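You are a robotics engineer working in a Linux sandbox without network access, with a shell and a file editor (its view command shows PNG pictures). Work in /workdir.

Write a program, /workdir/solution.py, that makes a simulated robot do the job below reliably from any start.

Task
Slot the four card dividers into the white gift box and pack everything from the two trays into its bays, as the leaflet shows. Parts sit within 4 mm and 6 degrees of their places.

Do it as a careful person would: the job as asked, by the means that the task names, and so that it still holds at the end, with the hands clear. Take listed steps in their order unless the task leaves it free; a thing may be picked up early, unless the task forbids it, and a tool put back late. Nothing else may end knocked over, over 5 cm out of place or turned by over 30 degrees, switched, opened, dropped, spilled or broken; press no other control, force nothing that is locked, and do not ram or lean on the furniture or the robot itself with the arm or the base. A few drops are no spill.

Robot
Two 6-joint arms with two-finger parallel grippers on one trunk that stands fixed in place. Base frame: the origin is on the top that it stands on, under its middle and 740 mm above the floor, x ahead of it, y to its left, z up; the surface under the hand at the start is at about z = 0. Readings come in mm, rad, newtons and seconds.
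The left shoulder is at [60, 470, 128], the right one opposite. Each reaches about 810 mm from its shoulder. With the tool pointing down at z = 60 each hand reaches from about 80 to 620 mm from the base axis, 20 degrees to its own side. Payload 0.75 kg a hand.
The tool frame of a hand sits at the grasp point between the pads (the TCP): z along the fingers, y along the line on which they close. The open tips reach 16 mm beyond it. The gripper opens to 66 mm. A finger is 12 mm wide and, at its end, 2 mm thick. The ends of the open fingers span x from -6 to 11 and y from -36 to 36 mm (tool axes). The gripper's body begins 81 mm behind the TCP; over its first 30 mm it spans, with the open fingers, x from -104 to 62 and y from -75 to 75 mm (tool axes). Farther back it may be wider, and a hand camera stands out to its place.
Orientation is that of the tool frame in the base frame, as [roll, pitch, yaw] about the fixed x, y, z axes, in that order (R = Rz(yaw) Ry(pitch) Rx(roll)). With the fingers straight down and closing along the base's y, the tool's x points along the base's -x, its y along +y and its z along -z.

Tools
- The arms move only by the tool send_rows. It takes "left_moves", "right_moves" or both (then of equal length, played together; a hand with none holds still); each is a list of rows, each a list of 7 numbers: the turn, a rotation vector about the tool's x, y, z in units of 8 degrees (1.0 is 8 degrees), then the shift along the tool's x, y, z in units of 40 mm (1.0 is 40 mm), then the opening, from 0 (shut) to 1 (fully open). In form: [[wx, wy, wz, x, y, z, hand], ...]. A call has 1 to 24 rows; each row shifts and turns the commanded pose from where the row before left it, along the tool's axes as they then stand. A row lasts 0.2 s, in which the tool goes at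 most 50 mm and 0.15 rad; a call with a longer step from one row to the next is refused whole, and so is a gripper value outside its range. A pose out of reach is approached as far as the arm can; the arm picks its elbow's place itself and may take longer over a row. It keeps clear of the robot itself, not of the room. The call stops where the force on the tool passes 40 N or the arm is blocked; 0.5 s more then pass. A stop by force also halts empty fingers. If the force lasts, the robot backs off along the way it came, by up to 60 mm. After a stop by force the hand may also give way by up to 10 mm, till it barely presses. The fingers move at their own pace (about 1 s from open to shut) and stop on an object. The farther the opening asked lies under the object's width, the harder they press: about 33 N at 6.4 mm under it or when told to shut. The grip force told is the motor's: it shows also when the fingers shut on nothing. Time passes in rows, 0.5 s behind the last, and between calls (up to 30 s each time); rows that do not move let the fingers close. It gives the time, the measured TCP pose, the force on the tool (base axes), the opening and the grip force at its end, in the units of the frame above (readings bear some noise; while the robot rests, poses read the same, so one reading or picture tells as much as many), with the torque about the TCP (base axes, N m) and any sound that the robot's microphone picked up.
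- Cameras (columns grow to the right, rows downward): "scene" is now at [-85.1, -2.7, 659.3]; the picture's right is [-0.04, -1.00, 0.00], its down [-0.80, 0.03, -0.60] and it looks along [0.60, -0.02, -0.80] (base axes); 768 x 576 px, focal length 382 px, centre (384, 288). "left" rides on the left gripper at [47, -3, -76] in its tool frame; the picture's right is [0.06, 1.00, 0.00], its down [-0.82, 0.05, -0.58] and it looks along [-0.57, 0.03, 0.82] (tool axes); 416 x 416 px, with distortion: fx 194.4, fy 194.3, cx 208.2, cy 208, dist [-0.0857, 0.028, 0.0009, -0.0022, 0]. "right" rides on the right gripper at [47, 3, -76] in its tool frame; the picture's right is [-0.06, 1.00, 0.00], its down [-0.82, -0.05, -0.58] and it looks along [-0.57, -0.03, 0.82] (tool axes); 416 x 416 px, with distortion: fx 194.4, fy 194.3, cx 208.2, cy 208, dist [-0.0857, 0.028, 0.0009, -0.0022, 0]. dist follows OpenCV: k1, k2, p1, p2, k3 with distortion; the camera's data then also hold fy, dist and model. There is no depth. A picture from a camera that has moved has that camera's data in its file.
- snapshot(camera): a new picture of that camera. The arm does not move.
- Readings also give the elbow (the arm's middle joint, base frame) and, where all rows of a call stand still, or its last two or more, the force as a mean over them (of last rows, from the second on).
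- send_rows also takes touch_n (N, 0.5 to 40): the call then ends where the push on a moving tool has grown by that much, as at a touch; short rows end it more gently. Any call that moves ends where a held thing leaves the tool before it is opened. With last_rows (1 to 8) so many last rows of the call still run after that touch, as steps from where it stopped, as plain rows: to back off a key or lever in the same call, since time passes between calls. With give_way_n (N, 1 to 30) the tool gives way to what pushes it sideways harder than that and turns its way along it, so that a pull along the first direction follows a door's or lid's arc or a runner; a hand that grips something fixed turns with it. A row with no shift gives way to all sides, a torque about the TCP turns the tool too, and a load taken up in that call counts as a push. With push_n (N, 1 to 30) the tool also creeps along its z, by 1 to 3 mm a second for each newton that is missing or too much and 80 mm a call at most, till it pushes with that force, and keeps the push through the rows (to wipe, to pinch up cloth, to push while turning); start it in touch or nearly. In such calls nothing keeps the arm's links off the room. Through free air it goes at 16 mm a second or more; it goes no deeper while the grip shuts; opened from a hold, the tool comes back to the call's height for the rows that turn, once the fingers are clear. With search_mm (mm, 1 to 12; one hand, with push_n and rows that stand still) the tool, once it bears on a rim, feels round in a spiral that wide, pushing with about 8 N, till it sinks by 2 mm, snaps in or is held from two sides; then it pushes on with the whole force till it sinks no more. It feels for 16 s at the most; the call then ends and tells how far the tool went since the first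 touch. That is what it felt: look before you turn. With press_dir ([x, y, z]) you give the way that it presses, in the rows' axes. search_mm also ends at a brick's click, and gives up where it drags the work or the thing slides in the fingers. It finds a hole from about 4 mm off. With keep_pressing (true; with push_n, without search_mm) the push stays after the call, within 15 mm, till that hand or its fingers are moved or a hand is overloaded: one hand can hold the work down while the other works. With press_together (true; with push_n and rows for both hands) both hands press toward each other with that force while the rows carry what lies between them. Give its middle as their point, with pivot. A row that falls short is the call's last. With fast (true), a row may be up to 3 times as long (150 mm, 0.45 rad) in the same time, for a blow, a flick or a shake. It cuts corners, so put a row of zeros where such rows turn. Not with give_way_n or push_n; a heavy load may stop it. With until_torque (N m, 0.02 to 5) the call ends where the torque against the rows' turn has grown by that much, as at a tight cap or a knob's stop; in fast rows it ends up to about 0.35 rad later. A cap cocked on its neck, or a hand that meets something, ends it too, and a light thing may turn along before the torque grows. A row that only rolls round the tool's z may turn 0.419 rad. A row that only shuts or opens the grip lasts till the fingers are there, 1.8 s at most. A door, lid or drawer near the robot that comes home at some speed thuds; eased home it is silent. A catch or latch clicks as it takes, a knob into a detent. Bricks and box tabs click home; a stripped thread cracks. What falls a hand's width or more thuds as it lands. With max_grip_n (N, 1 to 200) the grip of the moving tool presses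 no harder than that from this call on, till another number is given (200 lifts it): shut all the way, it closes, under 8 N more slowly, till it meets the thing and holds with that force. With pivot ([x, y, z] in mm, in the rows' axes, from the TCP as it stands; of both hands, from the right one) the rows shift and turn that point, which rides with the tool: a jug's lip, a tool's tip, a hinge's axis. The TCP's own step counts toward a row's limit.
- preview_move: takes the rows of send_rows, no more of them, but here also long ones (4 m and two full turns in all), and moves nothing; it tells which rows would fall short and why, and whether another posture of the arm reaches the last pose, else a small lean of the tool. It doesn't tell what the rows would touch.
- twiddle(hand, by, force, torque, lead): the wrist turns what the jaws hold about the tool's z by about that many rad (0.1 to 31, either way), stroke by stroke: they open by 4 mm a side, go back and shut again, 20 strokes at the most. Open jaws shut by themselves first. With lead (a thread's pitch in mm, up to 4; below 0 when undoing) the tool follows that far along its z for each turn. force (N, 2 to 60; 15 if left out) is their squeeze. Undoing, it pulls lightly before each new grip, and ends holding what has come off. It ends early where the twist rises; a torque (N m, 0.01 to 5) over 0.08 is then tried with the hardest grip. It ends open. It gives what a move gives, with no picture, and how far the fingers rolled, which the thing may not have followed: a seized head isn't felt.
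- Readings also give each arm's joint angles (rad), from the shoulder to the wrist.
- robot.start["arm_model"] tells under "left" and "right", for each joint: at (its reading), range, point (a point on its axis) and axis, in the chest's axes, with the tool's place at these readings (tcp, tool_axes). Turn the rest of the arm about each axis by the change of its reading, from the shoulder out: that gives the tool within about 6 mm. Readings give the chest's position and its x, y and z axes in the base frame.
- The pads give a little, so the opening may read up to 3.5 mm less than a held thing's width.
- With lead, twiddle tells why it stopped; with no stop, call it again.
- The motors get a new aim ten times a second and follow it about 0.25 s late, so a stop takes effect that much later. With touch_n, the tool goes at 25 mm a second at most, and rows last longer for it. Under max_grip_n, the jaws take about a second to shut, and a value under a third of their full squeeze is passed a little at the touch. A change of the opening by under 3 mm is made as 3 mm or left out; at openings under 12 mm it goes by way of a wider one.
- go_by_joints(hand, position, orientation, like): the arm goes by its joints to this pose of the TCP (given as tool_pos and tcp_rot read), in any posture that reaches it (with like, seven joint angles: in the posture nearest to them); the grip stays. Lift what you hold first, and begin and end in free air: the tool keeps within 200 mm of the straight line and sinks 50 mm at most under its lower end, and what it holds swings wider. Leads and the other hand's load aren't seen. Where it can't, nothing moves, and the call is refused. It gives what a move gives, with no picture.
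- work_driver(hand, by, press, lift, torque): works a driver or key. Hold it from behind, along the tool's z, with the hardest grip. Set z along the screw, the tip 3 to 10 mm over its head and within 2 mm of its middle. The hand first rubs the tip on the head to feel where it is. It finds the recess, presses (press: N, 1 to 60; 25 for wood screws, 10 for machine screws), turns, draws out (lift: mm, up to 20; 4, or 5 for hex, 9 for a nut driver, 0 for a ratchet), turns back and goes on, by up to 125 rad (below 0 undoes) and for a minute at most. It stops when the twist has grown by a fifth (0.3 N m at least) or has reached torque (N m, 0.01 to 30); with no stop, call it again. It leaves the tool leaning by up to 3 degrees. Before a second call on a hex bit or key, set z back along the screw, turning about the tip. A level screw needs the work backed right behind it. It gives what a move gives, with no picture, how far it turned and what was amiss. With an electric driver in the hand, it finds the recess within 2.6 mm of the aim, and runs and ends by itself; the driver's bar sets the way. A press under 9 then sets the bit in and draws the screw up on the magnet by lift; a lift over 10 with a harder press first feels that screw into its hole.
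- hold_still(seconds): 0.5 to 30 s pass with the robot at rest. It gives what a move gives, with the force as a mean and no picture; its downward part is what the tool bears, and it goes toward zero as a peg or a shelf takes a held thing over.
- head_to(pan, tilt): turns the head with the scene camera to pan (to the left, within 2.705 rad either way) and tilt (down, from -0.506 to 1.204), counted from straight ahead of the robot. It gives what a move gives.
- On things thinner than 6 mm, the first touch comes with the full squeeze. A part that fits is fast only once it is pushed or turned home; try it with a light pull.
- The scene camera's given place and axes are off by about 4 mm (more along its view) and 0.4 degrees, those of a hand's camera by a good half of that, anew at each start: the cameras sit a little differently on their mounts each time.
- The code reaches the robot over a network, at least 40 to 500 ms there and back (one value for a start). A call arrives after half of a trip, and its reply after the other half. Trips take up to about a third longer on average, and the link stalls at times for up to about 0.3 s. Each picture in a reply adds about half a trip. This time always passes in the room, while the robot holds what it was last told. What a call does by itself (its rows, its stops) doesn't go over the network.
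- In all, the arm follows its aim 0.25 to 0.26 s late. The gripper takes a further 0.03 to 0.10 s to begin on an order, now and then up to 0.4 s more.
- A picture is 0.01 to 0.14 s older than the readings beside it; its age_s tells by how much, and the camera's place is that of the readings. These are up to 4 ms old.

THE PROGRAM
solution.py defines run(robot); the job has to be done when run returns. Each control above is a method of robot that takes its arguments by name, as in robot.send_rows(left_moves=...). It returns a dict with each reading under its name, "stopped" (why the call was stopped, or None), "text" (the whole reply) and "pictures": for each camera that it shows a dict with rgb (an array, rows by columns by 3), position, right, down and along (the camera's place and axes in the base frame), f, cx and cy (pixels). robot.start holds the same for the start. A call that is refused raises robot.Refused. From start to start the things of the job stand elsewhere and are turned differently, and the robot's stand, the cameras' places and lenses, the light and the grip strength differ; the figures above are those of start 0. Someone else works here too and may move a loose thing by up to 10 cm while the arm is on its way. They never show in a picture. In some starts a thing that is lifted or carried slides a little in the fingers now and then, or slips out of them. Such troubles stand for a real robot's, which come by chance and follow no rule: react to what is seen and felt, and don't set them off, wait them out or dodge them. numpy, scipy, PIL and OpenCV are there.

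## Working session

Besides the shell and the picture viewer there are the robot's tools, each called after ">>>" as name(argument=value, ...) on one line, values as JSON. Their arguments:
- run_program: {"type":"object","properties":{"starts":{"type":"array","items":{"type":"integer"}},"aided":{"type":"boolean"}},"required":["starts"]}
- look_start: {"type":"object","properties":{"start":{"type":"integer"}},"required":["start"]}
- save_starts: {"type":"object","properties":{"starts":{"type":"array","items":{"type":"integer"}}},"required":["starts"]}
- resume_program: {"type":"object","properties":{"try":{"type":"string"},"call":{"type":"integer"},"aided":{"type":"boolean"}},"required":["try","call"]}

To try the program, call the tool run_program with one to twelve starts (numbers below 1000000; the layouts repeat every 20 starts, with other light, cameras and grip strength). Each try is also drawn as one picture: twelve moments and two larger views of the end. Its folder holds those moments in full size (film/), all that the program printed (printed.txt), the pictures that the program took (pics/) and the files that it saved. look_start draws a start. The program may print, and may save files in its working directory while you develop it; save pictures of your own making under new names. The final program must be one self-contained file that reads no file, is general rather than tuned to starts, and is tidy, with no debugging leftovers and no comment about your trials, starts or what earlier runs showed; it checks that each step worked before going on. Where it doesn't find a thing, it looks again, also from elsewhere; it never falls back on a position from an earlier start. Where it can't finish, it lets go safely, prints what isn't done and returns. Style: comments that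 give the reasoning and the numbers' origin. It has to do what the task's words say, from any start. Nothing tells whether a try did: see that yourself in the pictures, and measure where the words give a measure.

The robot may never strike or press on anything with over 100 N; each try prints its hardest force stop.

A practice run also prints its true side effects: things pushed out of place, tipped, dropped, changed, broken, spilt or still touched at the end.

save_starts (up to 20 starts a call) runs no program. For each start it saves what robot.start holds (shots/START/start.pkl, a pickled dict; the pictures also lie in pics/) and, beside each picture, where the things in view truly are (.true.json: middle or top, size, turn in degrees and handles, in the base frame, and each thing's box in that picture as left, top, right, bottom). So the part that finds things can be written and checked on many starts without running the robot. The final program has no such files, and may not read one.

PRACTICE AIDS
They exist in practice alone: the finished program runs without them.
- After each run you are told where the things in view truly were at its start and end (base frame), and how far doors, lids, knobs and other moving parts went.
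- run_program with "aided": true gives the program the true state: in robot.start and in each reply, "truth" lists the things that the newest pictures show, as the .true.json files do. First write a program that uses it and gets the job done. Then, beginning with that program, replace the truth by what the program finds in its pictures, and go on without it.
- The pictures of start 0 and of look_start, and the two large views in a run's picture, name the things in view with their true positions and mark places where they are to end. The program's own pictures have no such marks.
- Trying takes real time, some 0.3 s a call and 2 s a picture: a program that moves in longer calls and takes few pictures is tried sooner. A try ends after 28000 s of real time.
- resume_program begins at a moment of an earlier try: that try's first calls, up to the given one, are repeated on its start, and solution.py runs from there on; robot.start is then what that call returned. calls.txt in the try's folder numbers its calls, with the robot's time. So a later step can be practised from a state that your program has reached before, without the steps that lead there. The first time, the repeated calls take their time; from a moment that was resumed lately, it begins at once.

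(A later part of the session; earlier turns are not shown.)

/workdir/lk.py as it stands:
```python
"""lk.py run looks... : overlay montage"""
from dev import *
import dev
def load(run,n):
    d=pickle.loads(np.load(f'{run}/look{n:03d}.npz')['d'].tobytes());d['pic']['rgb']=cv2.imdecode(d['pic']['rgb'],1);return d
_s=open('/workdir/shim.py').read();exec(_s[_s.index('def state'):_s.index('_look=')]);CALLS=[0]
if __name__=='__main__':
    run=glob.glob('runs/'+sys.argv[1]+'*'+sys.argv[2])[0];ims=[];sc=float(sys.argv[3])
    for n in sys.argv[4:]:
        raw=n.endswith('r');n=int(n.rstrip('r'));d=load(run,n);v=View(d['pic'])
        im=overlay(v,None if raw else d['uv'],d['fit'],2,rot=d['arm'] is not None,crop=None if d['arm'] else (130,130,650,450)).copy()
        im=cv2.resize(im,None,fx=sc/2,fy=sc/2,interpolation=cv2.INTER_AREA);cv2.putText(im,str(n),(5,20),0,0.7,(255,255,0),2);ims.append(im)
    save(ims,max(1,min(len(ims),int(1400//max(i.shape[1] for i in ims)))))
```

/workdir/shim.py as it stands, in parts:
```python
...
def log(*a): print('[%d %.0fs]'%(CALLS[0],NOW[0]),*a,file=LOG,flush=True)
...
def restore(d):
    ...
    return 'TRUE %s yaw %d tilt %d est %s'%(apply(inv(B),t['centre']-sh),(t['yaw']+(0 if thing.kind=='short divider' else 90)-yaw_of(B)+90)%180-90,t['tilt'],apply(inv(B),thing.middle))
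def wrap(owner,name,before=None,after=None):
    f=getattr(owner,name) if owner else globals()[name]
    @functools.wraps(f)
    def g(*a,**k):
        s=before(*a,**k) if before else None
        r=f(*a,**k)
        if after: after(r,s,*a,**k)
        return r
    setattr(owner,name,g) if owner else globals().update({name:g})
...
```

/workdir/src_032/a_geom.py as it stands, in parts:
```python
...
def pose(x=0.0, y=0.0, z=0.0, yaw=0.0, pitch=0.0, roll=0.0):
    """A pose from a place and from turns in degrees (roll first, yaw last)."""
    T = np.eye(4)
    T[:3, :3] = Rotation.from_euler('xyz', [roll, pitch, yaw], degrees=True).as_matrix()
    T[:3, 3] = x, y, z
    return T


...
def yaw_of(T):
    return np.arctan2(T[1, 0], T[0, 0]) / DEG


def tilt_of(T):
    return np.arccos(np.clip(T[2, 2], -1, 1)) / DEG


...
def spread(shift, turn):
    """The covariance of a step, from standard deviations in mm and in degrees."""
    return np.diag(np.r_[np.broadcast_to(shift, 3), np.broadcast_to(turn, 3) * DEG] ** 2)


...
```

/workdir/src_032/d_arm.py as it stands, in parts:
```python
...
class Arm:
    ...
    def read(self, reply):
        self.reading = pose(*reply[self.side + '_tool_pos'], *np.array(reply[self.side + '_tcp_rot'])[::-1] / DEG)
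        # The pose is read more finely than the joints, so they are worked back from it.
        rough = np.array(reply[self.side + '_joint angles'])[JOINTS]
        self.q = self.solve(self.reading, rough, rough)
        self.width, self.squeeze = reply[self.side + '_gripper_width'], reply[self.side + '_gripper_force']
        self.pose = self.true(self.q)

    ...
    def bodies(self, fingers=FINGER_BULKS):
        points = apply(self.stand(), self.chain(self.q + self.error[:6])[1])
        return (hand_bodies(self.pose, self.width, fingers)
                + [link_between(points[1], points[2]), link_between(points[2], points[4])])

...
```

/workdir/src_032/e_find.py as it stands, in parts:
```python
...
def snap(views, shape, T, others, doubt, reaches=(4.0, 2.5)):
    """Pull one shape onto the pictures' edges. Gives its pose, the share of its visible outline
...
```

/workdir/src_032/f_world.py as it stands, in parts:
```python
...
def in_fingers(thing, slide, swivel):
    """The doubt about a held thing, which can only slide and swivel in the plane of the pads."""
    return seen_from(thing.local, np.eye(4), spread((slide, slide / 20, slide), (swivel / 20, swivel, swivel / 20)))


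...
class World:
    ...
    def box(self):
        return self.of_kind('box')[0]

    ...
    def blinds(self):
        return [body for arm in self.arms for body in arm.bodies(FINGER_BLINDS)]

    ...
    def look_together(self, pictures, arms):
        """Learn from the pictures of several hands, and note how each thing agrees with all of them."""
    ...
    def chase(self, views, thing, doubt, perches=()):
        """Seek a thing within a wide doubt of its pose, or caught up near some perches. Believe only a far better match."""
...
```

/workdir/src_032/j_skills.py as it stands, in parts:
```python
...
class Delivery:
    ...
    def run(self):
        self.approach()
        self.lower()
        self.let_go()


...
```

View /workdir/v/a.png

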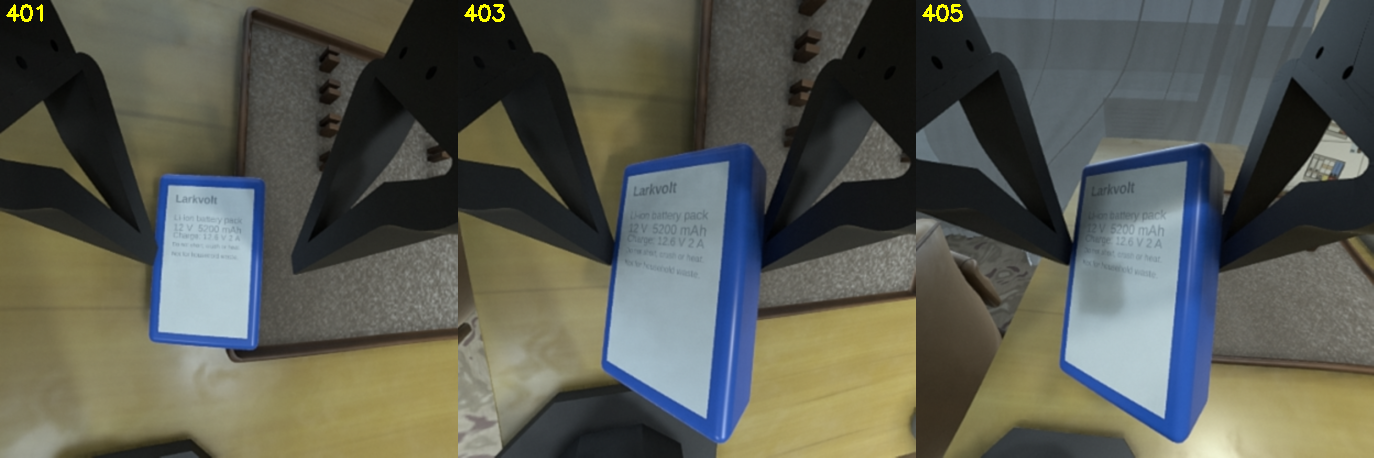

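```bash
cd /workdir && grep -n -E "cable|== look|CHECKPOINT 1[34]" runs/032_start41/log.txt | grep -v "\] look " | cut -c1-170 | head -50; grep -A16 "== take cable" runs/032_start41/log.txt | grep -E "release|gripped"
```

```text
622:[821 1460s] == take cable left [317.3 160.7  12.6] grip [ 0.  0. 22.] [-0.5 -0.5 88.5] w 38
624:[824 1468s]  follow cable 0.64/241 on 0.71 TRUE [-25.9 208.4  13.4] yaw -89 tilt 0 est [-26.1 209.2  13. ]
626:[828 1472s]  follow cable 0.59/241 on 0.68 TRUE [-25.9 208.4  13.4] yaw -89 tilt 0 est [-25.9 209.2  13.1]
628:[832 1479s]  follow cable 0.56/239 on 0.67 TRUE [-25.9 208.4  13.4] yaw -89 tilt 0 est [-26.  209.2  13.1]
632:[837 1492s]  follow cable 0.55/230 on 1.00 TRUE [-205.3   41.9   35.7] yaw 2 tilt 2 est [-205.6   42.5   35.6]
635:[840 1496s]  follow cable 0.54/229 on 1.00 TRUE [-203.3   42.    21.7] yaw 1 tilt 2 est [-204.5   43.1   22.1]
638:[843 1501s]  follow cable 0.55/221 on 1.00 TRUE [-203.3   42.     9.7] yaw 1 tilt 2 est [-204.3   43.     9.7]
642:[849 1510s]  follow cable 0.67/207 on 1.00 TRUE [-203.3   42.2    8.8] yaw 1 tilt 0 est [-203.8   42.6    8.7]
643:[849 1510s] PLACED cable 0.67/207 [ 0.1 -0.5 -0.   0.1  0.  -1.1]
645:[850 1516s] == take cable right [135.1  -0.4   9. ] grip [ 0.  0. 22.] [ 0.1  0.  -1.1] w 38
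647:[852 1521s]  follow cable 0.53/228 on 1.00 TRUE [-203.2   42.4    8.8] yaw 1 tilt 0 est [-203.7   43.1    8.9]
649:[856 1527s]  follow cable 0.59/252 on 1.00 TRUE [-203.2   42.4    8.9] yaw 1 tilt 0 est [-203.6   43.2    9. ]
651:[859 1532s]  follow cable 0.53/246 on 1.00 TRUE [-203.2   42.4    8.9] yaw 1 tilt 0 est [-203.7   43.2    9.1]
656:[866 1547s]  follow cable 0.35/359 on 0.78 TRUE [-59.3   6.1 109.9] yaw 7 tilt 20 est [-59.6   5.9 110.9]
660:[871 1555s]  follow cable 0.42/393 on 0.75 TRUE [-60.3   7.1  86. ] yaw 6 tilt 20 est [-61.3   6.2  88.7]
664:[876 1563s]  follow cable 0.35/328 on 0.75 TRUE [-60.3   8.   83.9] yaw 5 tilt 20 est [-60.9   6.8  86.7]
668:[882 1573s]  follow cable 0.41/362 on 0.74 TRUE [-59.3   8.1  54.9] yaw 5 tilt 20 est [-60.2   7.5  56.3]
672:[890 1586s]  follow cable 0.29/234 on 0.76 TRUE [-60.3   8.2  18.9] yaw 5 tilt 20 est [-61.    7.9  20. ]
677:[897 1597s] CHASED cable from 0.32 by [ 0.5 -2.3  0.4 -0.4  0.1  3.7]
680:[897 1597s]  follow cable 0.56/218 on 0.77 TRUE [-60.4  11.2  12.9] yaw 6 tilt 0 est [-61.   11.4  12.9]
681:[897 1597s] PLACED cable 0.56/218 [-0.3 -0.3 -0.1 -0.2  0.2  6.7]
682:[897 1597s] == ease cable [-0.3  1.2 -0.1 -0.2  0.2  6.7]
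685:[902 1612s]  follow cable 0.52/224 on 0.71 TRUE [-60.4  11.2  12.9] yaw 6 tilt 0 est [-61.   11.5  12.9]
693:[921 1646s]  follow cable 0.56/223 on 0.71 TRUE [-61.3  10.3  12.9] yaw 6 tilt 0 est [-61.5   9.9  13. ]
694:[921 1646s] EASED cable 0.56/223 [-0.8 -0.1 -0.   0.   0.1  5.8]
695:[921 1646s] == ease cable [-0.8 -0.1 -0.   0.   0.1  5.8]
698:[926 1660s]  follow cable 0.54/230 on 0.72 TRUE [-61.3  10.4  12.9] yaw 6 tilt 0 est [-61.5   9.8  12.9]
710:[949 1699s]  follow cable 0.56/218 on 0.71 TRUE [-60.3  10.4  12.9] yaw 6 tilt 0 est [-61.1  10.4  12.9]
711:[949 1699s] EASED cable 0.56/218 [-0.4  0.3 -0.1  0.   0.1  6.1]
712:[949 1699s] == ease cable [-0.4  0.3 -0.1  0.   0.1  6.1]
715:[954 1713s]  follow cable 0.55/220 on 0.72 TRUE [-60.3  10.4  12.9] yaw 6 tilt 0 est [-61.2  10.1  12.9]
726:[976 1751s]  follow cable 0.58/225 on 0.72 TRUE [-60.3  10.4  12.9] yaw 7 tilt 0 est [-61.1  10.2  13. ]
727:[976 1751s] EASED cable 0.58/225 [-0.4  0.1 -0.   0.1  0.1  6.6]
728:[976 1751s] == ease cable [-0.4  0.1 -0.   0.1  0.1  6.6]
731:[981 1765s]  follow cable 0.55/220 on 0.72 TRUE [-60.3  10.4  12.8] yaw 7 tilt 0 est [-61.2  10.   12.9]
740:[1001 1800s]  follow cable 0.56/225 on 0.71 TRUE [-60.3   9.4  12.8] yaw 7 tilt 0 est [-61.1  10.1  12.9]
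741:[1001 1800s] EASED cable 0.56/225 [-0.3 -0.  -0.1  0.   0.1  7.3]
742:[1001 1800s] == ease cable [-0.3 -0.  -0.1  0.   0.1  7.3]
745:[1006 1813s]  follow cable 0.54/226 on 0.72 TRUE [-60.3   9.4  12.8] yaw 7 tilt 0 est [-61.    9.8  12.9]
751:[1023 1845s]  follow cable 0.54/223 on 0.72 TRUE [-60.3  10.3  12.8] yaw 7 tilt 0 est [-61.1   9.8  13. ]
752:[1023 1845s] EASED cable 0.54/223 [-0.4 -0.3 -0.   0.   0.1  6.6]
753:[1023 1845s] CHECKPOINT 13
785:[1065 1918s] == ease cable [-0.4 -0.6  0.1 -0.   0.1  7. ]
788:[1070 1931s]  follow cable 0.46/229 on 0.70 TRUE [-60.3  10.3  12.7] yaw 7 tilt 0 est [-61.1   9.6  13.1]
794:[1087 1963s]  follow cable 0.54/222 on 0.71 TRUE [-60.3  10.3  12.7] yaw 7 tilt 0 est [-61.1  10.   12.9]
795:[1087 1963s] EASED cable 0.54/222 [-0.3 -0.1 -0.1  0.   0.1  6.5]
796:[1087 1963s] == ease cable [-0.3 -0.1 -0.1  0.   0.1  6.5]
799:[1092 1976s]  follow cable 0.52/234 on 0.71 TRUE [-60.3  10.3  12.7] yaw 7 tilt 0 est [-61.1   9.8  12.9]
805:[1108 2005s]  follow cable 0.53/224 on 0.70 TRUE [-60.3  10.3  12.7] yaw 7 tilt 0 est [-61.1   9.9  13. ]
806:[1108 2005s] EASED cable 0.53/224 [-0.4 -0.2  0.  -0.   0.   6.1]
[833 1482s] gripped 37.4 9.9 [-0.8 -0.2  0.7  0.2  2.2  0.2]
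[835 1486s] release [0. 0. 0. 0. 0. 0.] bottom 0.7 at [135.   0.   0.]
[860 1535s] gripped 37.4 10.0 [0.1 0.1 0.6 0.5 0.3 0. ]
[862 1539s] release [ 0.  -1.2  6.7 20.  -0.  -0. ] bottom 5.2 at [-60.8  11.5   4. ]
```

```bash
cd /workdir && export OMP_NUM_THREADS=1 OPENBLAS_NUM_THREADS=1 && cat t92.py; python3 t92.py 032 tube; cat ev.py
```

```text
import sys,glob,re
for f in sorted(glob.glob('runs/%s_start*/log.txt'%sys.argv[1])):
    L=open(f).read().split('\n');kind=sys.argv[2]
    for i,l in enumerate(L):
        if 'PLACED '+kind in l:
            j=max(k for k in range(i) if '] release' in L[k]);seg=L[j:i]
            tr=[(re.findall(r'TRUE \[ *(\S+) +(\S+) +(\S+) *\] yaw (\S+) tilt (\S+) est \[ *(\S+) +(\S+)',x) or [None])[0] for x in seg if 'TRUE' in x]
            if len(tr)<5: continue
            print(f[-10:-8],re.sub(' +',' ',L[j].split('release')[1].split('bottom')[0])[:40].ljust(40),' | '.join('%s,%s,%s y%s (%s,%s)'%(t[:4]+t[5:]) for t in tr[-3:]))
40  [0. 0. 0. 0. 0. 0.]                     -222.8,77.8,14.5 y-13 (-221.1,79.4) | -223.7,78.,12.5 y-13 (-221.1,79.3) | -223.2,79.6,12.8 y-14 (-221.7,80.7)
40  [-0.1 -0.2 23.6 8. -0. 0. ]             31.5,101.4,43. y0 (32.4,102.4) | 31.2,103.5,18. y0 (32.1,101.7) | 31.1,103.6,18. y0 (31.9,104.)
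40  [-0.1 -0. 19.9 0. 0. 0. ]               30.7,57.3,38.1 y2 (31.8,57.7) | 30.8,57.3,18.1 y1 (31.5,58.) | 30.8,57.2,18.1 y0 (30.9,57.)
41  [-0. -0.2 22.3 8. -0. -0. ]             32.6,102.8,40.2 y0 (32.4,102.5) | 31.7,103.8,18.2 y0 (32.7,102.6) | 31.6,103.8,18.3 y0 (31.8,103.7)
41  [-0.1 -0. 17.6 0. 0. 0. ]               31.7,57.7,36.3 y0 (32.1,58.2) | 30.7,57.7,18.3 y0 (32.4,58.) | 30.6,57.8,18.3 y0 (31.4,58.2)
42  [0. 0. 0. 0. 0. 0.]                     -184.8,43.4,13.9 y0 (-184.,44.6) | -184.8,43.4,12.9 y0 (-184.,44.6) | -184.8,43.5,13.1 y0 (-184.8,43.8)
42  [-0.1 -0.2 22. 8. -0. 0. ]              31.3,101.9,42.3 y0 (31.8,102.) | 31.4,102.9,18.3 y0 (31.8,102.) | 31.3,103.,18.4 y0 (30.9,103.4)
42  [-0.1 -0. 17.6 0. 0. 0. ]               32.1,57.9,35.2 y0 (31.8,58.4) | 31.2,58.,18.2 y0 (31.8,58.3) | 31.1,58.,18.2 y0 (31.7,58.)
43  [-0.1 -0.2 27.8 8. 0. 0. ]              31.9,102.4,45.8 y0 (32.6,102.9) | 31.1,101.4,17.8 y-1 (32.6,103.) | 30.7,101.5,17.9 y0 (30.6,103.)
43  [-0.1 -0. 15.2 0. 0. 0. ]               32.1,57.4,33. y0 (32.6,57.9) | 32.1,58.4,18. y0 (32.4,58.) | 32.,58.4,18. y0 (31.5,59.1)
44  [-0.1 -0.2 23.1 8. 0. 0. ]              32.3,103.3,43.1 y0 (31.8,103.2) | 30.3,104.2,18.1 y1 (31.8,103.1) | 30.3,104.2,18.1 y1 (31.6,104.8)
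44  [-0. -0. 19.3 0. 0. 0. ]                31.7,56.,34.2 y0 (32.3,56.9) | 30.7,55.9,18.2 y0 (32.3,57.2) | 30.6,56.,18.2 y0 (31.2,57.1)
45  [-0. -0.2 24.9 8. -0. 0. ]              31.2,101.9,43. y-1 (31.6,102.8) | 30.2,103.,18. y1 (31.4,102.6) | 30.2,103.,18.1 y1 (31.3,103.2)
45  [ 0. -0. 17.6 0. 0. 0. ]                30.3,57.9,35.2 y0 (31.2,57.7) | 30.3,57.9,18.2 y0 (31.2,57.7) | 30.2,57.9,18.2 y0 (31.2,57.8)
46  [0. 0. 0. 0. 0. 0.]                     -191.9,44.5,16.5 y2 (-191.,44.5) | -192.9,44.5,13.5 y2 (-191.4,44.6) | -192.6,45.5,13.6 y1 (-192.2,44.9)
46  [-0. -0.2 23.6 8. -0. 0. ]              31.8,103.4,40.8 y0 (33.,103.3) | 31.8,105.4,17.8 y0 (32.7,103.2) | 31.7,105.4,17.9 y0 (31.7,104.9)
46  [-0. 0. 14.6 0. 0. 0. ]                 32.8,58.3,35.1 y0 (33.,57.6) | 32.8,58.3,18.1 y0 (33.6,58.3) | 32.8,58.3,18.2 y0 (32.4,58.4)
47  [0. 0. 0. 0. 0. 0.]                     -196.2,55.7,13.7 y-5 (-195.6,55.7) | -197.2,55.8,12.7 y-5 (-195.7,55.5) | -197.2,55.5,12.9 y-5 (-196.9,56.1)
47  [-0.1 -0.2 22.3 8. 0. -0. ]             31.7,102.3,41.1 y1 (32.1,102.8) | 30.9,103.4,18. y1 (32.1,102.9) | 30.9,103.4,18. y1 (31.7,104.4)
47  [-0.1 0. 16.4 0. 0. 0. ]                31.,57.1,36.2 y0 (31.8,57.9) | 31.1,57.1,18.2 y0 (31.9,58.) | 31.,57.1,18.2 y0 (30.6,58.)
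48  [-0.1 -0.2 23. 8. 0. -0. ]              31.8,103.,41.2 y1 (32.7,102.2) | 30.9,102.1,18.2 y1 (32.6,102.2) | 30.8,102.1,18.3 y1 (31.3,102.6)
48  [-0.1 -0. 15.8 0. 0. 0. ]               31.6,59.2,36.1 y0 (32.,58.6) | 30.6,58.2,18.1 y0 (31.9,58.3) | 30.6,58.2,18.1 y0 (31.4,58.4)
50  [-0. -0.2 26.5 8. -0. -0. ]             31.6,103.4,45.9 y0 (32.2,103.1) | 31.6,104.4,17.9 y0 (32.2,103.2) | 31.7,104.4,18. y0 (31.5,104.4)
50  [-0. -0. 18.7 0. 0. 0. ]                31.6,58.4,37.8 y0 (31.9,57.7) | 31.6,58.3,17.8 y0 (31.3,57.8) | 31.7,58.3,17.8 y0 (31.5,58.1)
51  [-0.1 -0.2 24.5 8. -0. -0. ]            31.2,102.9,39.8 y1 (31.9,102.5) | 31.2,104.9,17.8 y1 (32.3,102.2) | 31.2,104.9,17.8 y1 (31.9,104.4)
51  [-0.1 0. 17.6 0. 0. 0. ]                31.3,58.9,36.9 y0 (31.7,58.4) | 29.4,58.8,17.9 y0 (31.5,58.4) | 29.4,58.9,17.9 y0 (30.8,58.6)
"""ev.py run : true end offsets from the targets (aided runs: last look's truth)"""
import sys,glob,pickle,numpy as np,re
T={'short divider':[(0,81.3),(0,34.3),(0,-56.8)],'long divider':[(-27.5,0)],'bottle insert':[(-60.75,-92.65)],'gift bottle':[(-60.75,-108.75),(-60.75,-76.55)],'spare battery':[(33.25,-108.2),(33.25,-76.2)],'travel charger':[(-60.75,104.9),(-60.75,57.8)],'cream gift tube':[(33.25,104.9),(33.25,57.8)],'coiled cable':[(-60.75,10)],'tea carton':[(-60.75,-32.5)]}
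S={'short divider':'sd','long divider':'ld','bottle insert':'ins','gift bottle':'bot','spare battery':'bat','travel charger':'chg','cream gift tube':'tube','coiled cable':'cab','tea carton':'tea'}
def rep(name,things,yaw=None):
    b=[t for t in things if t[0]=='white gift box'][0]
    if yaw is None: yaw=np.mean([t[2]+(0 if t[0]=='short divider' else 90) for t in things if 'divider' in t[0] or t is b]+[b[2]+90]*2)
    a=np.radians(yaw);R=np.array([[np.cos(a),np.sin(a)],[-np.sin(a),np.cos(a)]]);out=[];worst=0
    for n in T:
      for q in T[n]:
        c=[(R@(np.array(t[1][:2])-b[1][:2])-q,t) for t in things if t[0]==n]
        if not c: out.append(S[n]+' ?');continue
        d,t=min(c,key=lambda x:np.linalg.norm(x[0]));dy=(t[2]+(0 if n=='short divider' else 90)-yaw+90)%180-90
        e=np.linalg.norm(d);worst=max(worst,e)
        if e>1.5 or abs(dy)>2.5 and S[n]!='bot': out.append('%s(%.1f,%.1f%s)%s'%(S[n],*d,' %d°'%round(dy) if abs(dy)>2.5 else '','!!' if e>4 else '!' if e>3 else ''))
    print(name,'worst %.1f'%worst,' '.join(out))
if __name__=='__main__':
  for run in sorted(glob.glob('runs/%s_start*'%sys.argv[1]),key=lambda s:int(s.split('start')[1])):
    f=sorted(glob.glob(run+'/look*.npz'))[-1];d=pickle.loads(np.load(f)['d'].tobytes());tr=d['truth']
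    if not tr: continue
    tr=tr['things'] if isinstance(tr,dict) else tr
    L=[t for t in d['after']['things'] if t['kind']=='box'][0]['local']
    rep(run[5:],[(t['name'],np.array(t['centre']),t['yaw']) for t in tr],np.degrees(np.arctan2(L[1,0],L[0,0])))
```

```bash
cd /workdir && export OMP_NUM_THREADS=1 OPENBLAS_NUM_THREADS=1 && for r in 025 027 030 032; do python3 t92.py $r cable | grep -v " -[12][0-9][0-9]\." | sed -E 's/\([^)]*\)//g; s/ +/ /g' | cut -c1-110; done
```

```text
t0 [ 0. -0.8 5.4 16. -0. 0. ] -59.2,5.8,17.8 y-1 | -60.,7.,12.8 y0 | -60.,7.,12.8 y0 
11 [ 0. -0.8 5.4 16. 0. -0. ] -59.6,7.3,18.1 y0 | -59.5,6.3,13.1 y-1 | -59.5,6.1,13.1 y-1 
12 [ 0. -0.8 5.4 16. 0. -0. ] -61.,7.1,18.1 y-1 | -61.,7.2,13.1 y-1 | -61.,6.9,13.1 y-1 
15 [ 0. -0.8 5.4 16. 0. 0. ] -59.8,6.8,18.1 y0 | -59.8,7.8,13.1 y0 | -59.8,7.6,13.1 y0 
19 [ 0. -0.8 5.4 16. -0. -0. ] -60.4,5.9,18. y0 | -60.5,6.9,13. y0 | -59.8,8.8,13. y0 
t7 [-0. -0.8 5.4 16. -0. -0. ] -59.5,7.6,17.9 y-1 | -59.3,9.5,15.9 y-1 | -59.3,9.5,12.9 y-1 
t8 [ 0. -0.8 5.4 16. 0. 0. ] -60.,8.2,19. y0 | -60.,7.2,13. y-1 | -60.,6.9,13. y0 
t9 [ 0. -0.8 5.4 16. 0. -0. ] -61.,6.6,17.9 y0 | -61.1,7.6,12.9 y0 | -61.1,7.4,12.9 y0 
21 [ 0. 3. 23.5 20. 0. -0. ] -59.3,11.7,35.1 y0 | -60.3,11.8,13.1 y0 | -60.3,11.8,13.1 y0 
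22 [ 0. 3. 23.1 20. 0. -0. ] -60.1,9.7,35.9 y0 | -60.1,10.7,12.9 y0 | -60.,10.7,12.9 y0 
23 [ 0. 3. 6.7 20. 0. 0. ] -60.1,11.3,18.9 y0 | -60.2,12.4,12.9 y0 | -60.2,12.3,12.9 y0 
24 [ 0.1 3. 23.5 20. -0. 0. ] -60.2,10.7,36. y0 | -60.3,11.8,13. y0 | -60.3,11.8,13.1 y0 
26 [ 0. 3. 6.7 20. 0. 0. ] -60.,9.9,18.9 y0 | -61.,10.9,12.9 y1 | -61.,10.9,12.9 y1 
27 [-0. 3. 21.8 20. -0. 0. ] -60.3,10.2,33.8 y1 | -60.9,13.4,12.8 y1 | -60.9,13.3,12.8 y1 
28 [ 0. 3. 6.7 20. -0. 0. ] -60.,10.7,18.7 y0 | -60.,12.7,16.7 y0 | -60.,13.6,12.7 y0 
29 [-0. 2.9 25.9 20. -0. 0. ] -60.8,11.,38.9 y0 | -60.8,12.1,12.9 y0 | -60.8,12.1,12.9 y0 
20 [-0. -1.2 6.7 20. -0. 0. ] -59.6,8.5,18.9 y0 | -60.1,10.7,12.9 y0 | -60.1,10.7,12.9 y0 
30 [ 0. -1.2 6.7 20. -0. 0. ] -59.4,7.7,20. y0 | -59.4,9.7,13. y0 | -59.5,9.7,13. y0 
31 [ 0. -0.8 5.4 16. 0. -0. ] -60.9,7.4,17.7 y0 | -60.9,9.5,12.7 y0 | -60.9,9.1,12.7 y0 
32 [ 0. -1.2 6.7 20. -0. 0. ] -59.7,7.5,18.8 y4 | -59.9,9.5,15.8 y4 | -60.9,10.5,12.8 y5 
33 [ 0. -1.2 6.7 20. -0. -0. ] -59.6,7.8,19.9 y0 | -59.5,9.8,16.9 y0 | -59.5,9.9,12.9 y0 
34 [-0. -1.2 6.7 20. 0. -0. ] -61.6,7.1,18.5 y0 | -61.4,8.1,13.5 y0 | -56.3,8.5,12.6 y0 
35 [ 0. -1.2 6.7 20. 0. 0. ] -60.7,8.6,19.9 y1 | -60.6,10.6,16. y1 | -60.6,10.5,13. y1 
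38 [ 0. -1.2 6.7 20. 0. 0. ] -60.9,7.1,18.8 y-1 | -60.8,10.2,12.8 y0 | -60.8,11.1,12.8 y0 
40 [-0. -1.2 6.7 20. 0. 0. ] -60.,7.2,18.8 y0 | -60.5,9.3,16.8 y1 | -60.2,10.4,12.8 y3 
41 [ 0. -1.2 6.7 20. -0. -0. ] -60.3,8.2,18.9 y5 | -60.3,11.2,12.9 y6 | -60.4,11.2,12.9 y6 
42 [-0. -0.8 5.4 16. 0. -0. ] -60.1,9.4,17.9 y0 | -60.1,10.5,12.9 y-1 | -60.1,10.,12.9 y-1 
43 [ 0. -1.2 6.7 20. 0. 0. ] -58.7,7.8,19. y0 | -59.1,12.8,13. y0 | -59.1,12.8,13. y0 
44 [ 0. -1.2 6.7 20. 0. -0. ] -60.6,6.9,18.9 y0 | -59.8,10.,12.9 y0 | -59.8,10.,13. y0 
45 [ 0. -1.2 6.7 20. -0. 0. ] -60.,8.1,19. y0 | -61.,9.1,16. y0 | -60.,10.2,13. y0 
46 [ 0. -1.2 6.7 20. -0. 0. ] -60.4,7.3,18.9 y0 | -60.5,9.4,17.9 y0 | -59.4,9.4,12.9 y0 
47 [ 0. -1.2 6.7 20. 0. -0. ] -59.5,7.8,19. y0 | -60.3,9.9,15. y1 | -60.3,9.9,13. y1 
48 [-0. -0.8 5.4 16. 0. -0. ] -60.1,7.2,18. y0 | -60.1,8.2,13. y0 | -60.2,7.9,13. y1 
50 [ 0. -1.2 6.7 20. 0. 0. ] -59.4,7.2,18.9 y0 | -59.5,8.2,12.9 y0 | -59.5,9.2,12.9 y0 
51 [ 0. -1.2 6.7 20. -0. -0. ] -61.3,6.9,19. y1 | -60.4,8.9,16. y0 | -60.4,9.,13. y0 
```

```bash
cd /workdir && cat src/e_find.py | sed -n 1,125p; cat dev.py | head -30
```

```text
# ----------------------------------------------------------------------------
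# Finding a thing in a picture
# ----------------------------------------------------------------------------
def likeness(seen, colour, tolerance=0.2):
    """How well colours match (0 to 1), from their logs. Shade and blur may darken and dull one."""
    bright = (seen - colour).mean(-1)
    seen, colour = seen - seen.mean(-1, keepdims=True), colour - colour.mean(-1, keepdims=True)
    vivid = np.clip((seen * colour).sum(-1) / ((colour ** 2).sum(-1) + 1e-6), 1 - 2.25 * tolerance, 1 + 1.25 * tolerance)
    hue = ((seen - vivid[..., None] * colour) ** 2).sum(-1)
    return np.exp(-0.5 * (hue / tolerance ** 2 + (bright / np.where(bright > 0, 0.4, 0.55)) ** 2))


def agreement(view, outline, fit, number):
    """The share of a body's outline that is there, less if it has the wrong colour."""
    own = outline.owners == number
    colour = likeness(outline.seen(view)[own], outline.colours[own]).mean()
    return fit[outline.body == number].mean() * min(1.0, colour / 0.65)


def search(view, shape, T, half, turns, cell, count):
    """The likeliest poses of a shape, shifted from T by up to `half` and turned by any of `turns`.

    A pose scores where the shape's colour lies just inside its outline and not just outside.
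    Seen on level planes, a shift of the shape is a shift of the picture, which makes that quick.
    """
    n, pad = int(half / cell), int((1.3 * shape.radius + 12) / cell)
    grid = np.arange(-n - pad, n + pad + 1) * cell
    middle = apply(T, shape.middle)
    plane = np.stack(np.meshgrid(grid + middle[0], grid + middle[1], [0.0], indexing='ij'), -1)[:, :, 0]
    logs, maps, best, best_turn = {}, {}, np.zeros((2 * n + 1,) * 2, np.float32), np.zeros((2 * n + 1,) * 2)
    for turn in turns:
        body = [(shape, about(middle, pose(yaw=turn)) @ T)]
        spacing = shape.radius * view.f[0] / np.linalg.norm(view.T[:3, 3] - middle) / 9
        outline = Outline(view, body, [0], spacing)
        points = outline.points(body)
        points[:, 2] = np.round(points[:, 2] / (3 * cell)) * 3 * cell
        uv = view.project(points)
        to_plane = np.linalg.inv(np.stack([view.project(points + axis) - uv for axis in np.eye(3)[:2]], 2))
        sides = [points[:, :2] - middle[:2] + np.einsum('nij,nj->ni', to_plane, outline.uv - uv + k * outline.normal)
                 for k in (-1.4, 1.4)]
        sides = np.clip(np.round(np.array(sides) / cell).astype(int) + pad, 0, 2 * pad)
        total, full = np.zeros_like(best), 1e-6
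        for side, i in zip(*np.nonzero(outline.owners == 0)):
            colour, height = outline.colours[side, i], points[i, 2]
            key = (height, *np.round(colour / 0.3))
            if height not in logs:
                logs[height] = np.log(sample(view.smooth, view.project(plane + (0, 0, height)))) - view.tint
            if key not in maps:
                maps[key] = likeness(logs[height], colour, shape.tolerance).astype(np.float32)
            (a, b), (c, d) = sides[side, i], sides[1 - side, i]
            total += maps[key][a:a + 2 * n + 1, b:b + 2 * n + 1] - maps[key][c:c + 2 * n + 1, d:d + 2 * n + 1]
            full += 1 if outline.owners[1 - side, i] else 1 - likeness(outline.colours[1 - side, i], colour, shape.tolerance)
        best_turn[total / full > best] = turn
        best = np.maximum(best, total / full)
    peaks = np.argwhere((best == cv2.dilate(best, np.ones((5, 5)))) & (best > 0))
    peaks = peaks[np.argsort(-best[peaks[:, 0], peaks[:, 1]])[:count]]
    return [(best[i, j], pose((i - n) * cell, (j - n) * cell) @ about(middle, pose(yaw=best_turn[i, j])) @ T)
            for i, j in peaks]


def hunt(views, outlines, bodies, frame, doubt):
    """The step of a frame that best lays outlines, moving with it, on the edges in their pictures.

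    Many steps within the doubt are tried; each round closes in on the best ones with less blur.
    """
    random, mean, cloud = np.random.default_rng(0), np.zeros(6), 1.5 * doubt
    for blur, count in ((4.0, 4000), (3.0, 1000), (2.0, 600), (1.3, 600)):
        steps = random.multivariate_normal(mean, cloud, count)
        turns, scores = Rotation.from_rotvec(-steps[:, 3:]).as_matrix(), []
        for view, outline in zip(views, outlines):
            log = np.log(cv2.GaussianBlur(view.smooth, (0, 0), blur / 2))
            points = apply(inv(frame), outline.points(bodies)) @ turns + steps[:, None, :3]
            uv = view.pixel(apply(inv(view.T) @ frame, points))
            change = sample(log, uv + blur * outline.normal) - sample(log, uv - blur * outline.normal)
            score = np.clip((change * outline.change).sum(2) / np.maximum(outline.contrast, 0.3), -0.6, 0.6)
            scores.append(score * view.sees(uv))
        score = np.hstack(scores).mean(1) - 0.001 * (steps @ np.linalg.inv(doubt) * steps).sum(1)
        best = steps[np.argsort(-score)[:12]]
        mean, cloud = best[:4].mean(0), 1.5 * np.cov(best.T) + 0.03 * cloud
    return mean


def sights(views, bodies, spacing):
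    """The views that show enough of the first body, and its outlines in them."""
    outlines = [Outline(view, bodies, [0], spacing) for view in views]
    enough = [len(outline.uv) >= 8 for outline in outlines]
    return list(itertools.compress(views, enough)), list(itertools.compress(outlines, enough))


def snap(views, shape, T, others, doubt, reaches=(4.0, 2.5)):
    """Pull one shape onto the pictures' edges. Gives its pose, the share of its visible outline
    that is there (and in the right colour), and the number of points on that outline."""
    first, information = T, np.linalg.inv(doubt)
    for reach in reaches:
        bodies = [(shape, T)] + others
        views, outlines = sights(views, bodies, 2.0)
        if not views:
            return T, 0.0, 0
        design = np.vstack([outline.motion(view, bodies)[0] for view, outline in zip(views, outlines)])
        places, worth = np.hstack([outline.find_edges(view, reach) for view, outline in zip(views, outlines)])
        step, _, fit = settle(design, places, worth, information, step_of(inv(T) @ first),
                              np.maximum(0.7, reach * np.array([0.5, 0.35, 0.25])))
        T = T @ twist(step)
    total, ends = 0.0, np.cumsum([len(outline.uv) for outline in outlines])
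    for view, outline, part in zip(views, outlines, np.split(fit, ends)):
        outline.motion(view, [(shape, T)] + others)
        total += agreement(view, outline, part, 0) * len(part)
    return T, total / len(fit), len(fit)


def snaps(views, shape, T, others, doubt, count):
    """`snap` from several starts all over a doubt, since the edges of other things may trap a single one."""
    steps = np.r_[np.zeros((1, 6)), np.random.default_rng(0).multivariate_normal(np.zeros(6), doubt, count - 1)]
    return [snap(views, shape, T @ twist(step), others, doubt) for step in steps]


def home_in(views, shape, T, others, doubt):
    """Like `snap`, but from anywhere within a wide doubt."""
    bodies = [(shape, T)] + others
    showing, outlines = sights(views, bodies, 9.0 if shape.radius > LARGE else 4.0)
    if not showing:
        return T, 0.0, 0
    return snap(views, shape, T @ twist(hunt(showing, outlines, bodies, T, doubt)), others, doubt / 9)
import glob,pickle,json,sys,time
from PIL import Image
exec(compile(''.join(open(f).read() for f in sorted(glob.glob('/workdir/src/[a-y]_*.py'))),'all','exec'))
open('/workdir/all','w').write(''.join(open(f).read() for f in sorted(glob.glob('/workdir/src/[a-y]_*.py'))))
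np.set_printoptions(precision=2, suppress=True, linewidth=170)
def loadpic(path):
    d=json.load(open(path.replace('.png','.json'))); d['rgb']=np.array(Image.open(path).convert('RGB')); return d
def overlay(view,ol,good=None,scale=3,crop=None,rot=False):
    im=cv2.resize(view.rgb,None,fx=scale,fy=scale,interpolation=cv2.INTER_CUBIC)
    if ol is not None:
      for i,p in enumerate(getattr(ol,'uv',ol)):
        g=1 if good is None else good[i]
        cv2.circle(im,tuple(int(k) for k in np.round(((p+0.5)*scale-0.5)*16)),int(12),(0,220,0) if g>0.4 else (255,0,0),-1,cv2.LINE_AA,4)
    if crop: im=im[crop[1]*scale:crop[3]*scale,crop[0]*scale:crop[2]*scale]
    return im[::-1,::-1] if rot else im
def save(ims,cols,name='v/a.png'):
    h=max(i.shape[0] for i in ims);w=max(i.shape[1] for i in ims)
    W=np.zeros((h*((len(ims)+cols-1)//cols),w*cols,3),np.uint8)
    for k,i in enumerate(ims): W[(k//cols)*h:(k//cols)*h+i.shape[0],(k%cols)*w:(k%cols)*w+i.shape[1]]=i
    Image.fromarray(W).save(name)
def toolpose(r,side):
    T=np.eye(4);T[:3,3]=r[side+'_tool_pos'];T[:3,:3]=Rotation.from_euler('xyz',r[side+'_tcp_rot']).as_matrix();return T
def ortho(view,T,xr,yr,z,res=0.5,grid=10,lab=20):
    xs=np.arange(xr[1],xr[0],-res)-res/2; ys=np.arange(yr[1],yr[0],-res)-res/2
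    X,Y=np.meshgrid(xs,ys,indexing='ij'); uv=view.project(apply(T,np.stack([X,Y,X*0+z],-1))).astype(np.float32)
    im=cv2.remap(view.rgb,uv,None,cv2.INTER_CUBIC)
    if grid:
        for x in range(int(np.ceil(xr[0]/grid))*grid,int(xr[1])+1,grid):
            for y in range(int(np.ceil(yr[0]/grid))*grid,int(yr[1])+1,grid):
                r,c=int(round((xr[1]-x)/res)),int(round((yr[1]-y)/res)); im[max(r-1,0):r+1,max(c-1,0):c+1]=(255,0,0) if x%50 or y%50 else (0,0,255)
```

```bash
cd /workdir && export OMP_NUM_THREADS=1 OPENBLAS_NUM_THREADS=1 && cat > t93.py <<'EOF'
"""list inspects with chase or big error"""
import sys,glob,re,numpy as np,pickle
out=[]
for f in sorted(glob.glob('runs/03[02]_start*/log.txt')+glob.glob('runs/027_start*/log.txt')):
    L=open(f).read().split('\n')
    for i,l in enumerate(L):
        if '] inspect' in l:
            m=re.findall(r'follow (\S+) +(\S+)/.*TRUE \[ *(\S+) +(\S+) +(\S+) *\] yaw (\S+) tilt (\S+) est \[ *(\S+) +(\S+) +(\S+?) *\]',L[i-1])
            if not m: continue
            m=m[0];e=np.array(m[2:5],float)-np.array(m[7:10],float);c=l.split()[0]
            j=i-2
            while L[j].split()[0]==c and ('] look' in L[j] or 'CHASED' in L[j]): j-=1
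            seg=L[j+1:i-1];looks=[]
            for s in seg:
                if 'CHASED' in s: break
                looks.append(int(s.split()[3]))
            ch=any('CHASED' in s for s in seg)
            if (ch or np.linalg.norm(e)>3.2) and abs(float(m[2]))<100:
                out.append((f[:-8],looks));print(len(out)-1,f[5:-8],looks,m[0],m[1],e.round(1),'CH' if ch else '')
pickle.dump(out,open('t93.pkl','wb'))
EOF
python3 t93.py | tail -80
```

```text
0 027_start20 [149, 150] tube 0.55 [-3.7  0.8  1.8] CH
1 027_start20 [194] tube 0.68 [-2.1  1.8  1.2] CH
2 027_start22 [128, 129] tube 0.50 [-5.6 -0.9 -8. ] CH
3 027_start22 [132, 133] tube 0.60 [ 0.1 -0.3  1.4] CH
4 027_start25 [144, 145] tube 0.45 [-0.2  0.6  1.8] CH
5 027_start25 [150, 151] tube 0.50 [-1.  -0.5  1.2] CH
6 027_start26 [104, 105] long 0.63 [-0.5  1.3 -7.5] 
7 027_start26 [106, 107] long 0.70 [-0.2  1.  -7.2] 
8 027_start26 [108, 109] long 0.70 [-0.1  1.5 -6.7] 
9 027_start26 [110, 111] long 0.68 [-1.1  1.  -7.3] 
10 027_start26 [112, 113] long 0.66 [-1.   1.4 -6.5] 
11 027_start26 [114, 115] long 0.63 [-0.4  1.4 -6.3] 
12 027_start26 [116, 117] long 0.66 [-0.6  1.6 -7. ] 
13 027_start26 [118, 119] long 0.78 [ 0.1  1.3 -6.4] 
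14 027_start26 [120, 121] long 0.84 [ 0.   0.9 -6.7] 
15 027_start26 [122, 123] long 0.78 [-0.7  2.  -6.3] 
16 027_start26 [124, 125] long 0.84 [ 0.   2.  -6.8] 
17 027_start26 [126, 127] long 0.79 [-0.5  1.  -6.5] 
18 027_start26 [128, 129] long 0.82 [ 0.1  2.3 -6.8] 
19 027_start26 [130, 131] long 0.78 [-0.7  2.  -6.7] 
20 027_start26 [132, 133] long 0.84 [-0.9  1.4 -6.7] 
21 027_start26 [134, 135] long 0.83 [ 0.2  1.4 -6.7] 
22 027_start26 [136, 137] long 0.82 [ 0.1  1.7 -6.6] 
23 027_start26 [139, 140] long 0.70 [-0.1  1.4 -6. ] 
24 027_start26 [141, 142] long 0.75 [ 0.5  1.3 -6.1] 
25 027_start26 [143, 144] long 0.74 [ 0.2  1.7 -5.8] 
26 027_start26 [145, 146] long 0.70 [ 0.5  1.2 -5.1] 
27 027_start26 [147, 148] long 0.67 [ 0.2  1.  -5.1] 
28 027_start26 [149, 150] long 0.63 [-0.2  1.2 -5.1] 
29 027_start26 [151, 152] long 0.67 [-0.4  1.1 -4.7] 
30 027_start26 [153, 154] long 0.69 [ 0.1  1.1 -5. ] 
31 027_start26 [155, 156] long 0.73 [ 0.7  0.9 -5. ] 
32 027_start26 [157, 158] long 0.82 [ 0.4  0.9 -5.4] 
33 027_start26 [159, 160] long 0.77 [-0.3  1.1 -5. ] 
34 027_start26 [161, 162] long 0.84 [ 0.3  2.2 -5. ] 
35 027_start26 [163, 164] long 0.78 [ 0.7  1.2 -5.4] 
36 027_start26 [165, 166] long 0.86 [ 0.4  1.3 -5.2] 
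37 027_start26 [167, 168] long 0.79 [-0.1  1.2 -5.6] 
38 027_start26 [169, 170] long 0.86 [ 0.4  1.2 -4.9] 
39 027_start26 [171, 172] long 0.81 [ 0.8  1.1 -4.9] 
40 027_start26 [173, 174] long 0.87 [-0.5  1.3 -4.8] 
41 027_start26 [176, 177] long 0.65 [-1.3  0.  -3. ] 
42 027_start26 [466, 467] bottl 0.27 [ -0.5  -0.7 -10.2] 
43 027_start26 [468, 469] bottl 0.55 [-0.2 -0.8 -1.1] CH
44 027_start27 [83, 84] short 0.36 [-0.3  0.3 -6.8] 
45 027_start27 [85, 86] short 0.31 [ 0.4  0.7 -6. ] 
46 027_start27 [87, 88] short 0.32 [ 0.2  0.3 -6. ] 
47 027_start27 [89, 90] short 0.46 [-0.2 -0.1 -3.7] 
48 027_start27 [91, 92] short 0.38 [-0.7 -0.4 -4.6] 
49 027_start27 [93, 94] short 0.38 [ 0.  -0.1 -4.3] 
50 027_start27 [95, 96] short 0.45 [-0.4  0.6 -3.2] 
51 030_start31 [96, 97] long 0.62 [-0.2 -5.3 -0.7] 
52 030_start31 [98, 99] long 0.75 [-0.8 -4.  -0.6] 
53 030_start31 [100, 101] long 0.67 [-0.6 -4.2 -0.4] 
54 030_start33 [148, 149] tube 0.45 [-0.1 -0.4  5.4] CH
55 030_start33 [152, 153] tube 0.46 [-0.9 -0.1  4.8] 
56 030_start33 [154, 155] tube 0.40 [-1.4 -0.7  5.4] 
57 030_start33 [156, 157] tube 0.44 [-1.1 -0.2  4.9] 
58 030_start33 [298, 299] tea 0.49 [-0.7  1.4  0.4] CH
59 030_start35 [149, 150] tube 0.49 [-1.7  0.7 -9. ] 
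60 030_start35 [151, 152] tube 0.45 [-2.7  0.5 -8.1] 
61 030_start35 [153, 154] tube 0.52 [-2.7  0.6 -8.3] 
62 030_start35 [155, 156] tube 0.40 [-1.9  0.7 -8.2] 
63 032_start42 [47, 48] short 0.49 [-0.4  0.1 -4. ] 
64 032_start42 [186, 187] charg 0.79 [ 0.2 -0.7  0.1] CH
65 032_start49 [104, 105] long 0.67 [-1.2 -7.8 -5.9] CH
66 032_start49 [108, 109] long 0.57 [-2.2 -7.9 -6.2] 
67 032_start49 [110, 111] long 0.52 [-2.  -7.8 -6.7] 
68 032_start49 [112, 113] long 0.50 [-2.1 -8.6 -6.8] 
69 032_start49 [114, 115] long 0.71 [-0.1 -0.4  0. ] CH
70 032_start51 [83, 84] short 0.44 [-1.  -0.1 -6.9] 
71 032_start51 [85, 86] short 0.54 [-0.5  0.5 -5.6] 
72 032_start51 [87, 88] short 0.53 [-1.3  0.1 -5.2] 
73 032_start51 [89, 90] short 0.56 [-1.4  0.4 -4.2] 
74 032_start51 [91, 92] short 0.53 [-2.  -0.1 -4.4] 
75 032_start51 [93, 94] short 0.54 [-1.7  0.4 -4.2] 
76 032_start51 [95, 96] short 0.51 [-1.2  0.1 -4. ] 
```

```bash
cd /workdir && export OMP_NUM_THREADS=1 OPENBLAS_NUM_THREADS=1 && cat > t94.py <<'EOF'
"""replay inspects: t94.py idx..."""
from lk import *
exec(_s[_s.index('NAMES='):_s.index('def wrap')]) if False else None
import lk
NAMES={'box':'white gift box','insert':'bottle insert','bottle':'gift bottle','battery':'spare battery','charger':'travel charger','tube':'cream gift tube','cable':'coiled cable','tea':'tea carton'}
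def err(w,t,tr):
    tr=tr['things'] if isinstance(tr,dict) else tr
    c=[x for x in tr if x['name']==NAMES.get(t.kind,t.kind)];b=[x for x in tr if x['name']=='white gift box']
    x=min(c,key=lambda x:np.linalg.norm(x['centre']-t.middle));sh=(b[0]['centre']-w.box.middle)*[1,1,0] if b else 0
    return np.r_[(x['centre']-sh-t.middle)@w.box.pose[:3,:3],(x['yaw']+(0 if t.kind=='short divider' else 90)-yaw_of(t.pose)+90)%180-90,x['tilt']-tilt_of(t.pose)]
def replay(run,looks):
    ds=[load(run,n) for n in looks];w=restore(ds[0]['before']);side={a.side:a for a in w.arms};arms=[side[d['arm']] for d in ds];pics=[d['pic'] for d in ds]
    t=[t for t in w.things if t.holder in w.arms][0]
    views=w.look_together(pics,arms);m0=t.match;e0=err(w,t,ds[-1]['truth'])
    per=[snap([v],t.shape,t.pose,w.bodies(t)+w.blinds(),spread(0.3,0.2),[2.5])[1:] for v in views]
    ch=w.chase(views,t,in_fingers(t,5,6))
    if ch: w.look_together(pics,arms)
    return '%s %s %s %.2f %s'%(run[5:],looks[0],t.kind[:5],m0,' '.join('%.2f/%d'%p for p in per)),e0,ch,t.match,err(w,t,ds[-1]['truth'])
if __name__=='__main__':
    np.set_printoptions(precision=1)
    C=pickle.load(open('t93.pkl','rb'))
    for i in map(int,sys.argv[1:]):
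        s,e0,ch,m,e=replay(*C[i]);print(i,s,e0,('-> %.2f %s'%(m,e)) if ch else '',flush=True)
EOF
time python3 t94.py 0 1 2 3 4 6 7 8 13 42 43 44 45 47 51 52 54 55 58 59 60 63 64 65 66 67 69 70 71 73
```

```text
0 027_start20 149 tube 0.30 0.13/35 0.40/109 [-2.   1.2  7.   0.5 -1. ] 
1 027_start20 194 tube 0.31 0.33/131 [-1.6  0.3  0.4 -1.2 -1. ] -> 0.60 [-2.4  1.8  1.8  1.1 -1. ]
2 027_start22 128 tube 0.08 0.12/86 0.06/150 [ -3.5  -0.7 -18.   -0.8  35.8] -> 0.47 [-5.8 -1.1 -7.8 -0.7 11.6]
3 027_start22 132 tube 0.31 0.28/66 0.36/125 [-4.4 -1.1 -8.4 -0.7 12. ] -> 0.55 [-0.3 -0.5  1.7 -0.1 -1.8]
4 027_start25 144 tube 0.18 0.29/32 0.17/110 [-0.5 -0.1  2.9  0.3 -8.3] -> 0.42 [-0.4  0.5  2.   0.5 -2.4]
6 027_start26 104 long  0.63 0.83/210 0.55/527 [-0.5  1.1 -7.3 -0.3 -1.7] 
7 027_start26 106 long  0.70 0.84/211 0.66/529 [-0.2  1.1 -7.2 -0.3  0.6] 
8 027_start26 108 long  0.70 0.86/207 0.66/532 [-0.1  1.5 -6.6 -0.4  0.9] 
13 027_start26 118 long  0.78 0.90/274 0.74/508 [ 0.1  1.2 -6.5 -0.5  0.6] 
42 027_start26 466 bottl 0.27 0.23/130 0.33/128 [ -0.5  -0.7 -10.3  -0.2  -0.3] -> 0.56 [-0.1  0.2 -0.5  0.  -0.5]
43 027_start26 468 bottl 0.30 0.26/123 0.35/126 [ -0.   -0.8 -10.3  -0.5  -0.6] -> 0.55 [-0.2 -0.9 -1.2 -0.8 -1.4]
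44 027_start27 83 short 0.36 0.30/187 0.27/384 [-0.3  0.4 -7.   0.3 -0.9] 
45 027_start27 85 short 0.31 0.19/189 0.33/383 [ 0.4  0.7 -6.1  0.4  0.8] 
47 027_start27 89 short 0.46 0.36/213 0.49/380 [-0.2 -0.1 -3.7 -0.   0.1] 
51 030_start31 96 long  0.62 0.47/191 0.70/555 [-0.3 -5.1 -0.6  0.1 -0. ] 
52 030_start31 98 long  0.75 0.77/180 0.74/554 [-0.8 -4.  -0.6 -0.1  0.5] 
54 030_start33 148 tube 0.21 0.40/81 0.17/148 [ 0.  -1.  -0.7 -1.2  2.6] -> 0.48 [-2.8 -0.7  5.6 -1.   1.2]
55 030_start33 152 tube 0.37 0.32/83 0.51/139 [-1.5  0.   4.7 -1.   6.6] 
58 030_start33 298 tea 0.20 0.40/24 0.26/129 [-0.8  1.  -1.7  0.2 -0.6] -> 0.49 [-0.7  1.4  0.4  0.1  0.2]
59 030_start35 149 tube 0.38 0.74/61 0.45/152 [ -1.8   0.8  -8.7   0.6 167.4] 
60 030_start35 151 tube 0.30 0.55/83 0.44/153 [ -3.1   0.5  -8.2   0.3 166.5] 
63 032_start42 47 short 0.49 0.34/224 0.59/393 [-0.4  0.1 -4.  -0.   0.6] 
64 032_start42 186 charg 0.36 0.48/50 0.39/95 [-0.3 -0.7 -3.3  0.5  5.4] -> 0.79 [ 0.3 -0.7  0.   0.2 -0.5]
65 032_start49 104 long  0.15 0.12/181 0.16/511 [-0.1 -0.7 -0.7  2.6  1.9] -> 0.68 [-1.1 -7.4 -5.9  0.3 -3.8]
66 032_start49 108 long  0.57 0.18/175 0.69/520 [-2.2 -7.9 -6.3 -0.3  0.8] 
67 032_start49 110 long  0.52 0.17/182 0.63/514 [-2.  -7.8 -6.8 -0.5  1.8] 
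69 032_start49 114 long  0.50 0.16/238 0.64/510 [-0.  -9.3 -6.3 -0.4  5.7] -> 0.62 [ -0.  -10.    1.1  -0.5  -0.3]
70 032_start51 83 short 0.44 0.38/199 0.46/398 [-1.  -0.1 -6.9  0.8 -0.3] 
71 032_start51 85 short 0.54 0.43/208 0.58/405 [-0.5  0.5 -5.6  0.3  1.1] 
73 032_start51 89 short 0.56 0.50/215 0.56/401 [-1.4  0.4 -4.1  1.   2.5] 
real	0m47.422s
user	0m44.093s
sys	0m1.627s
```

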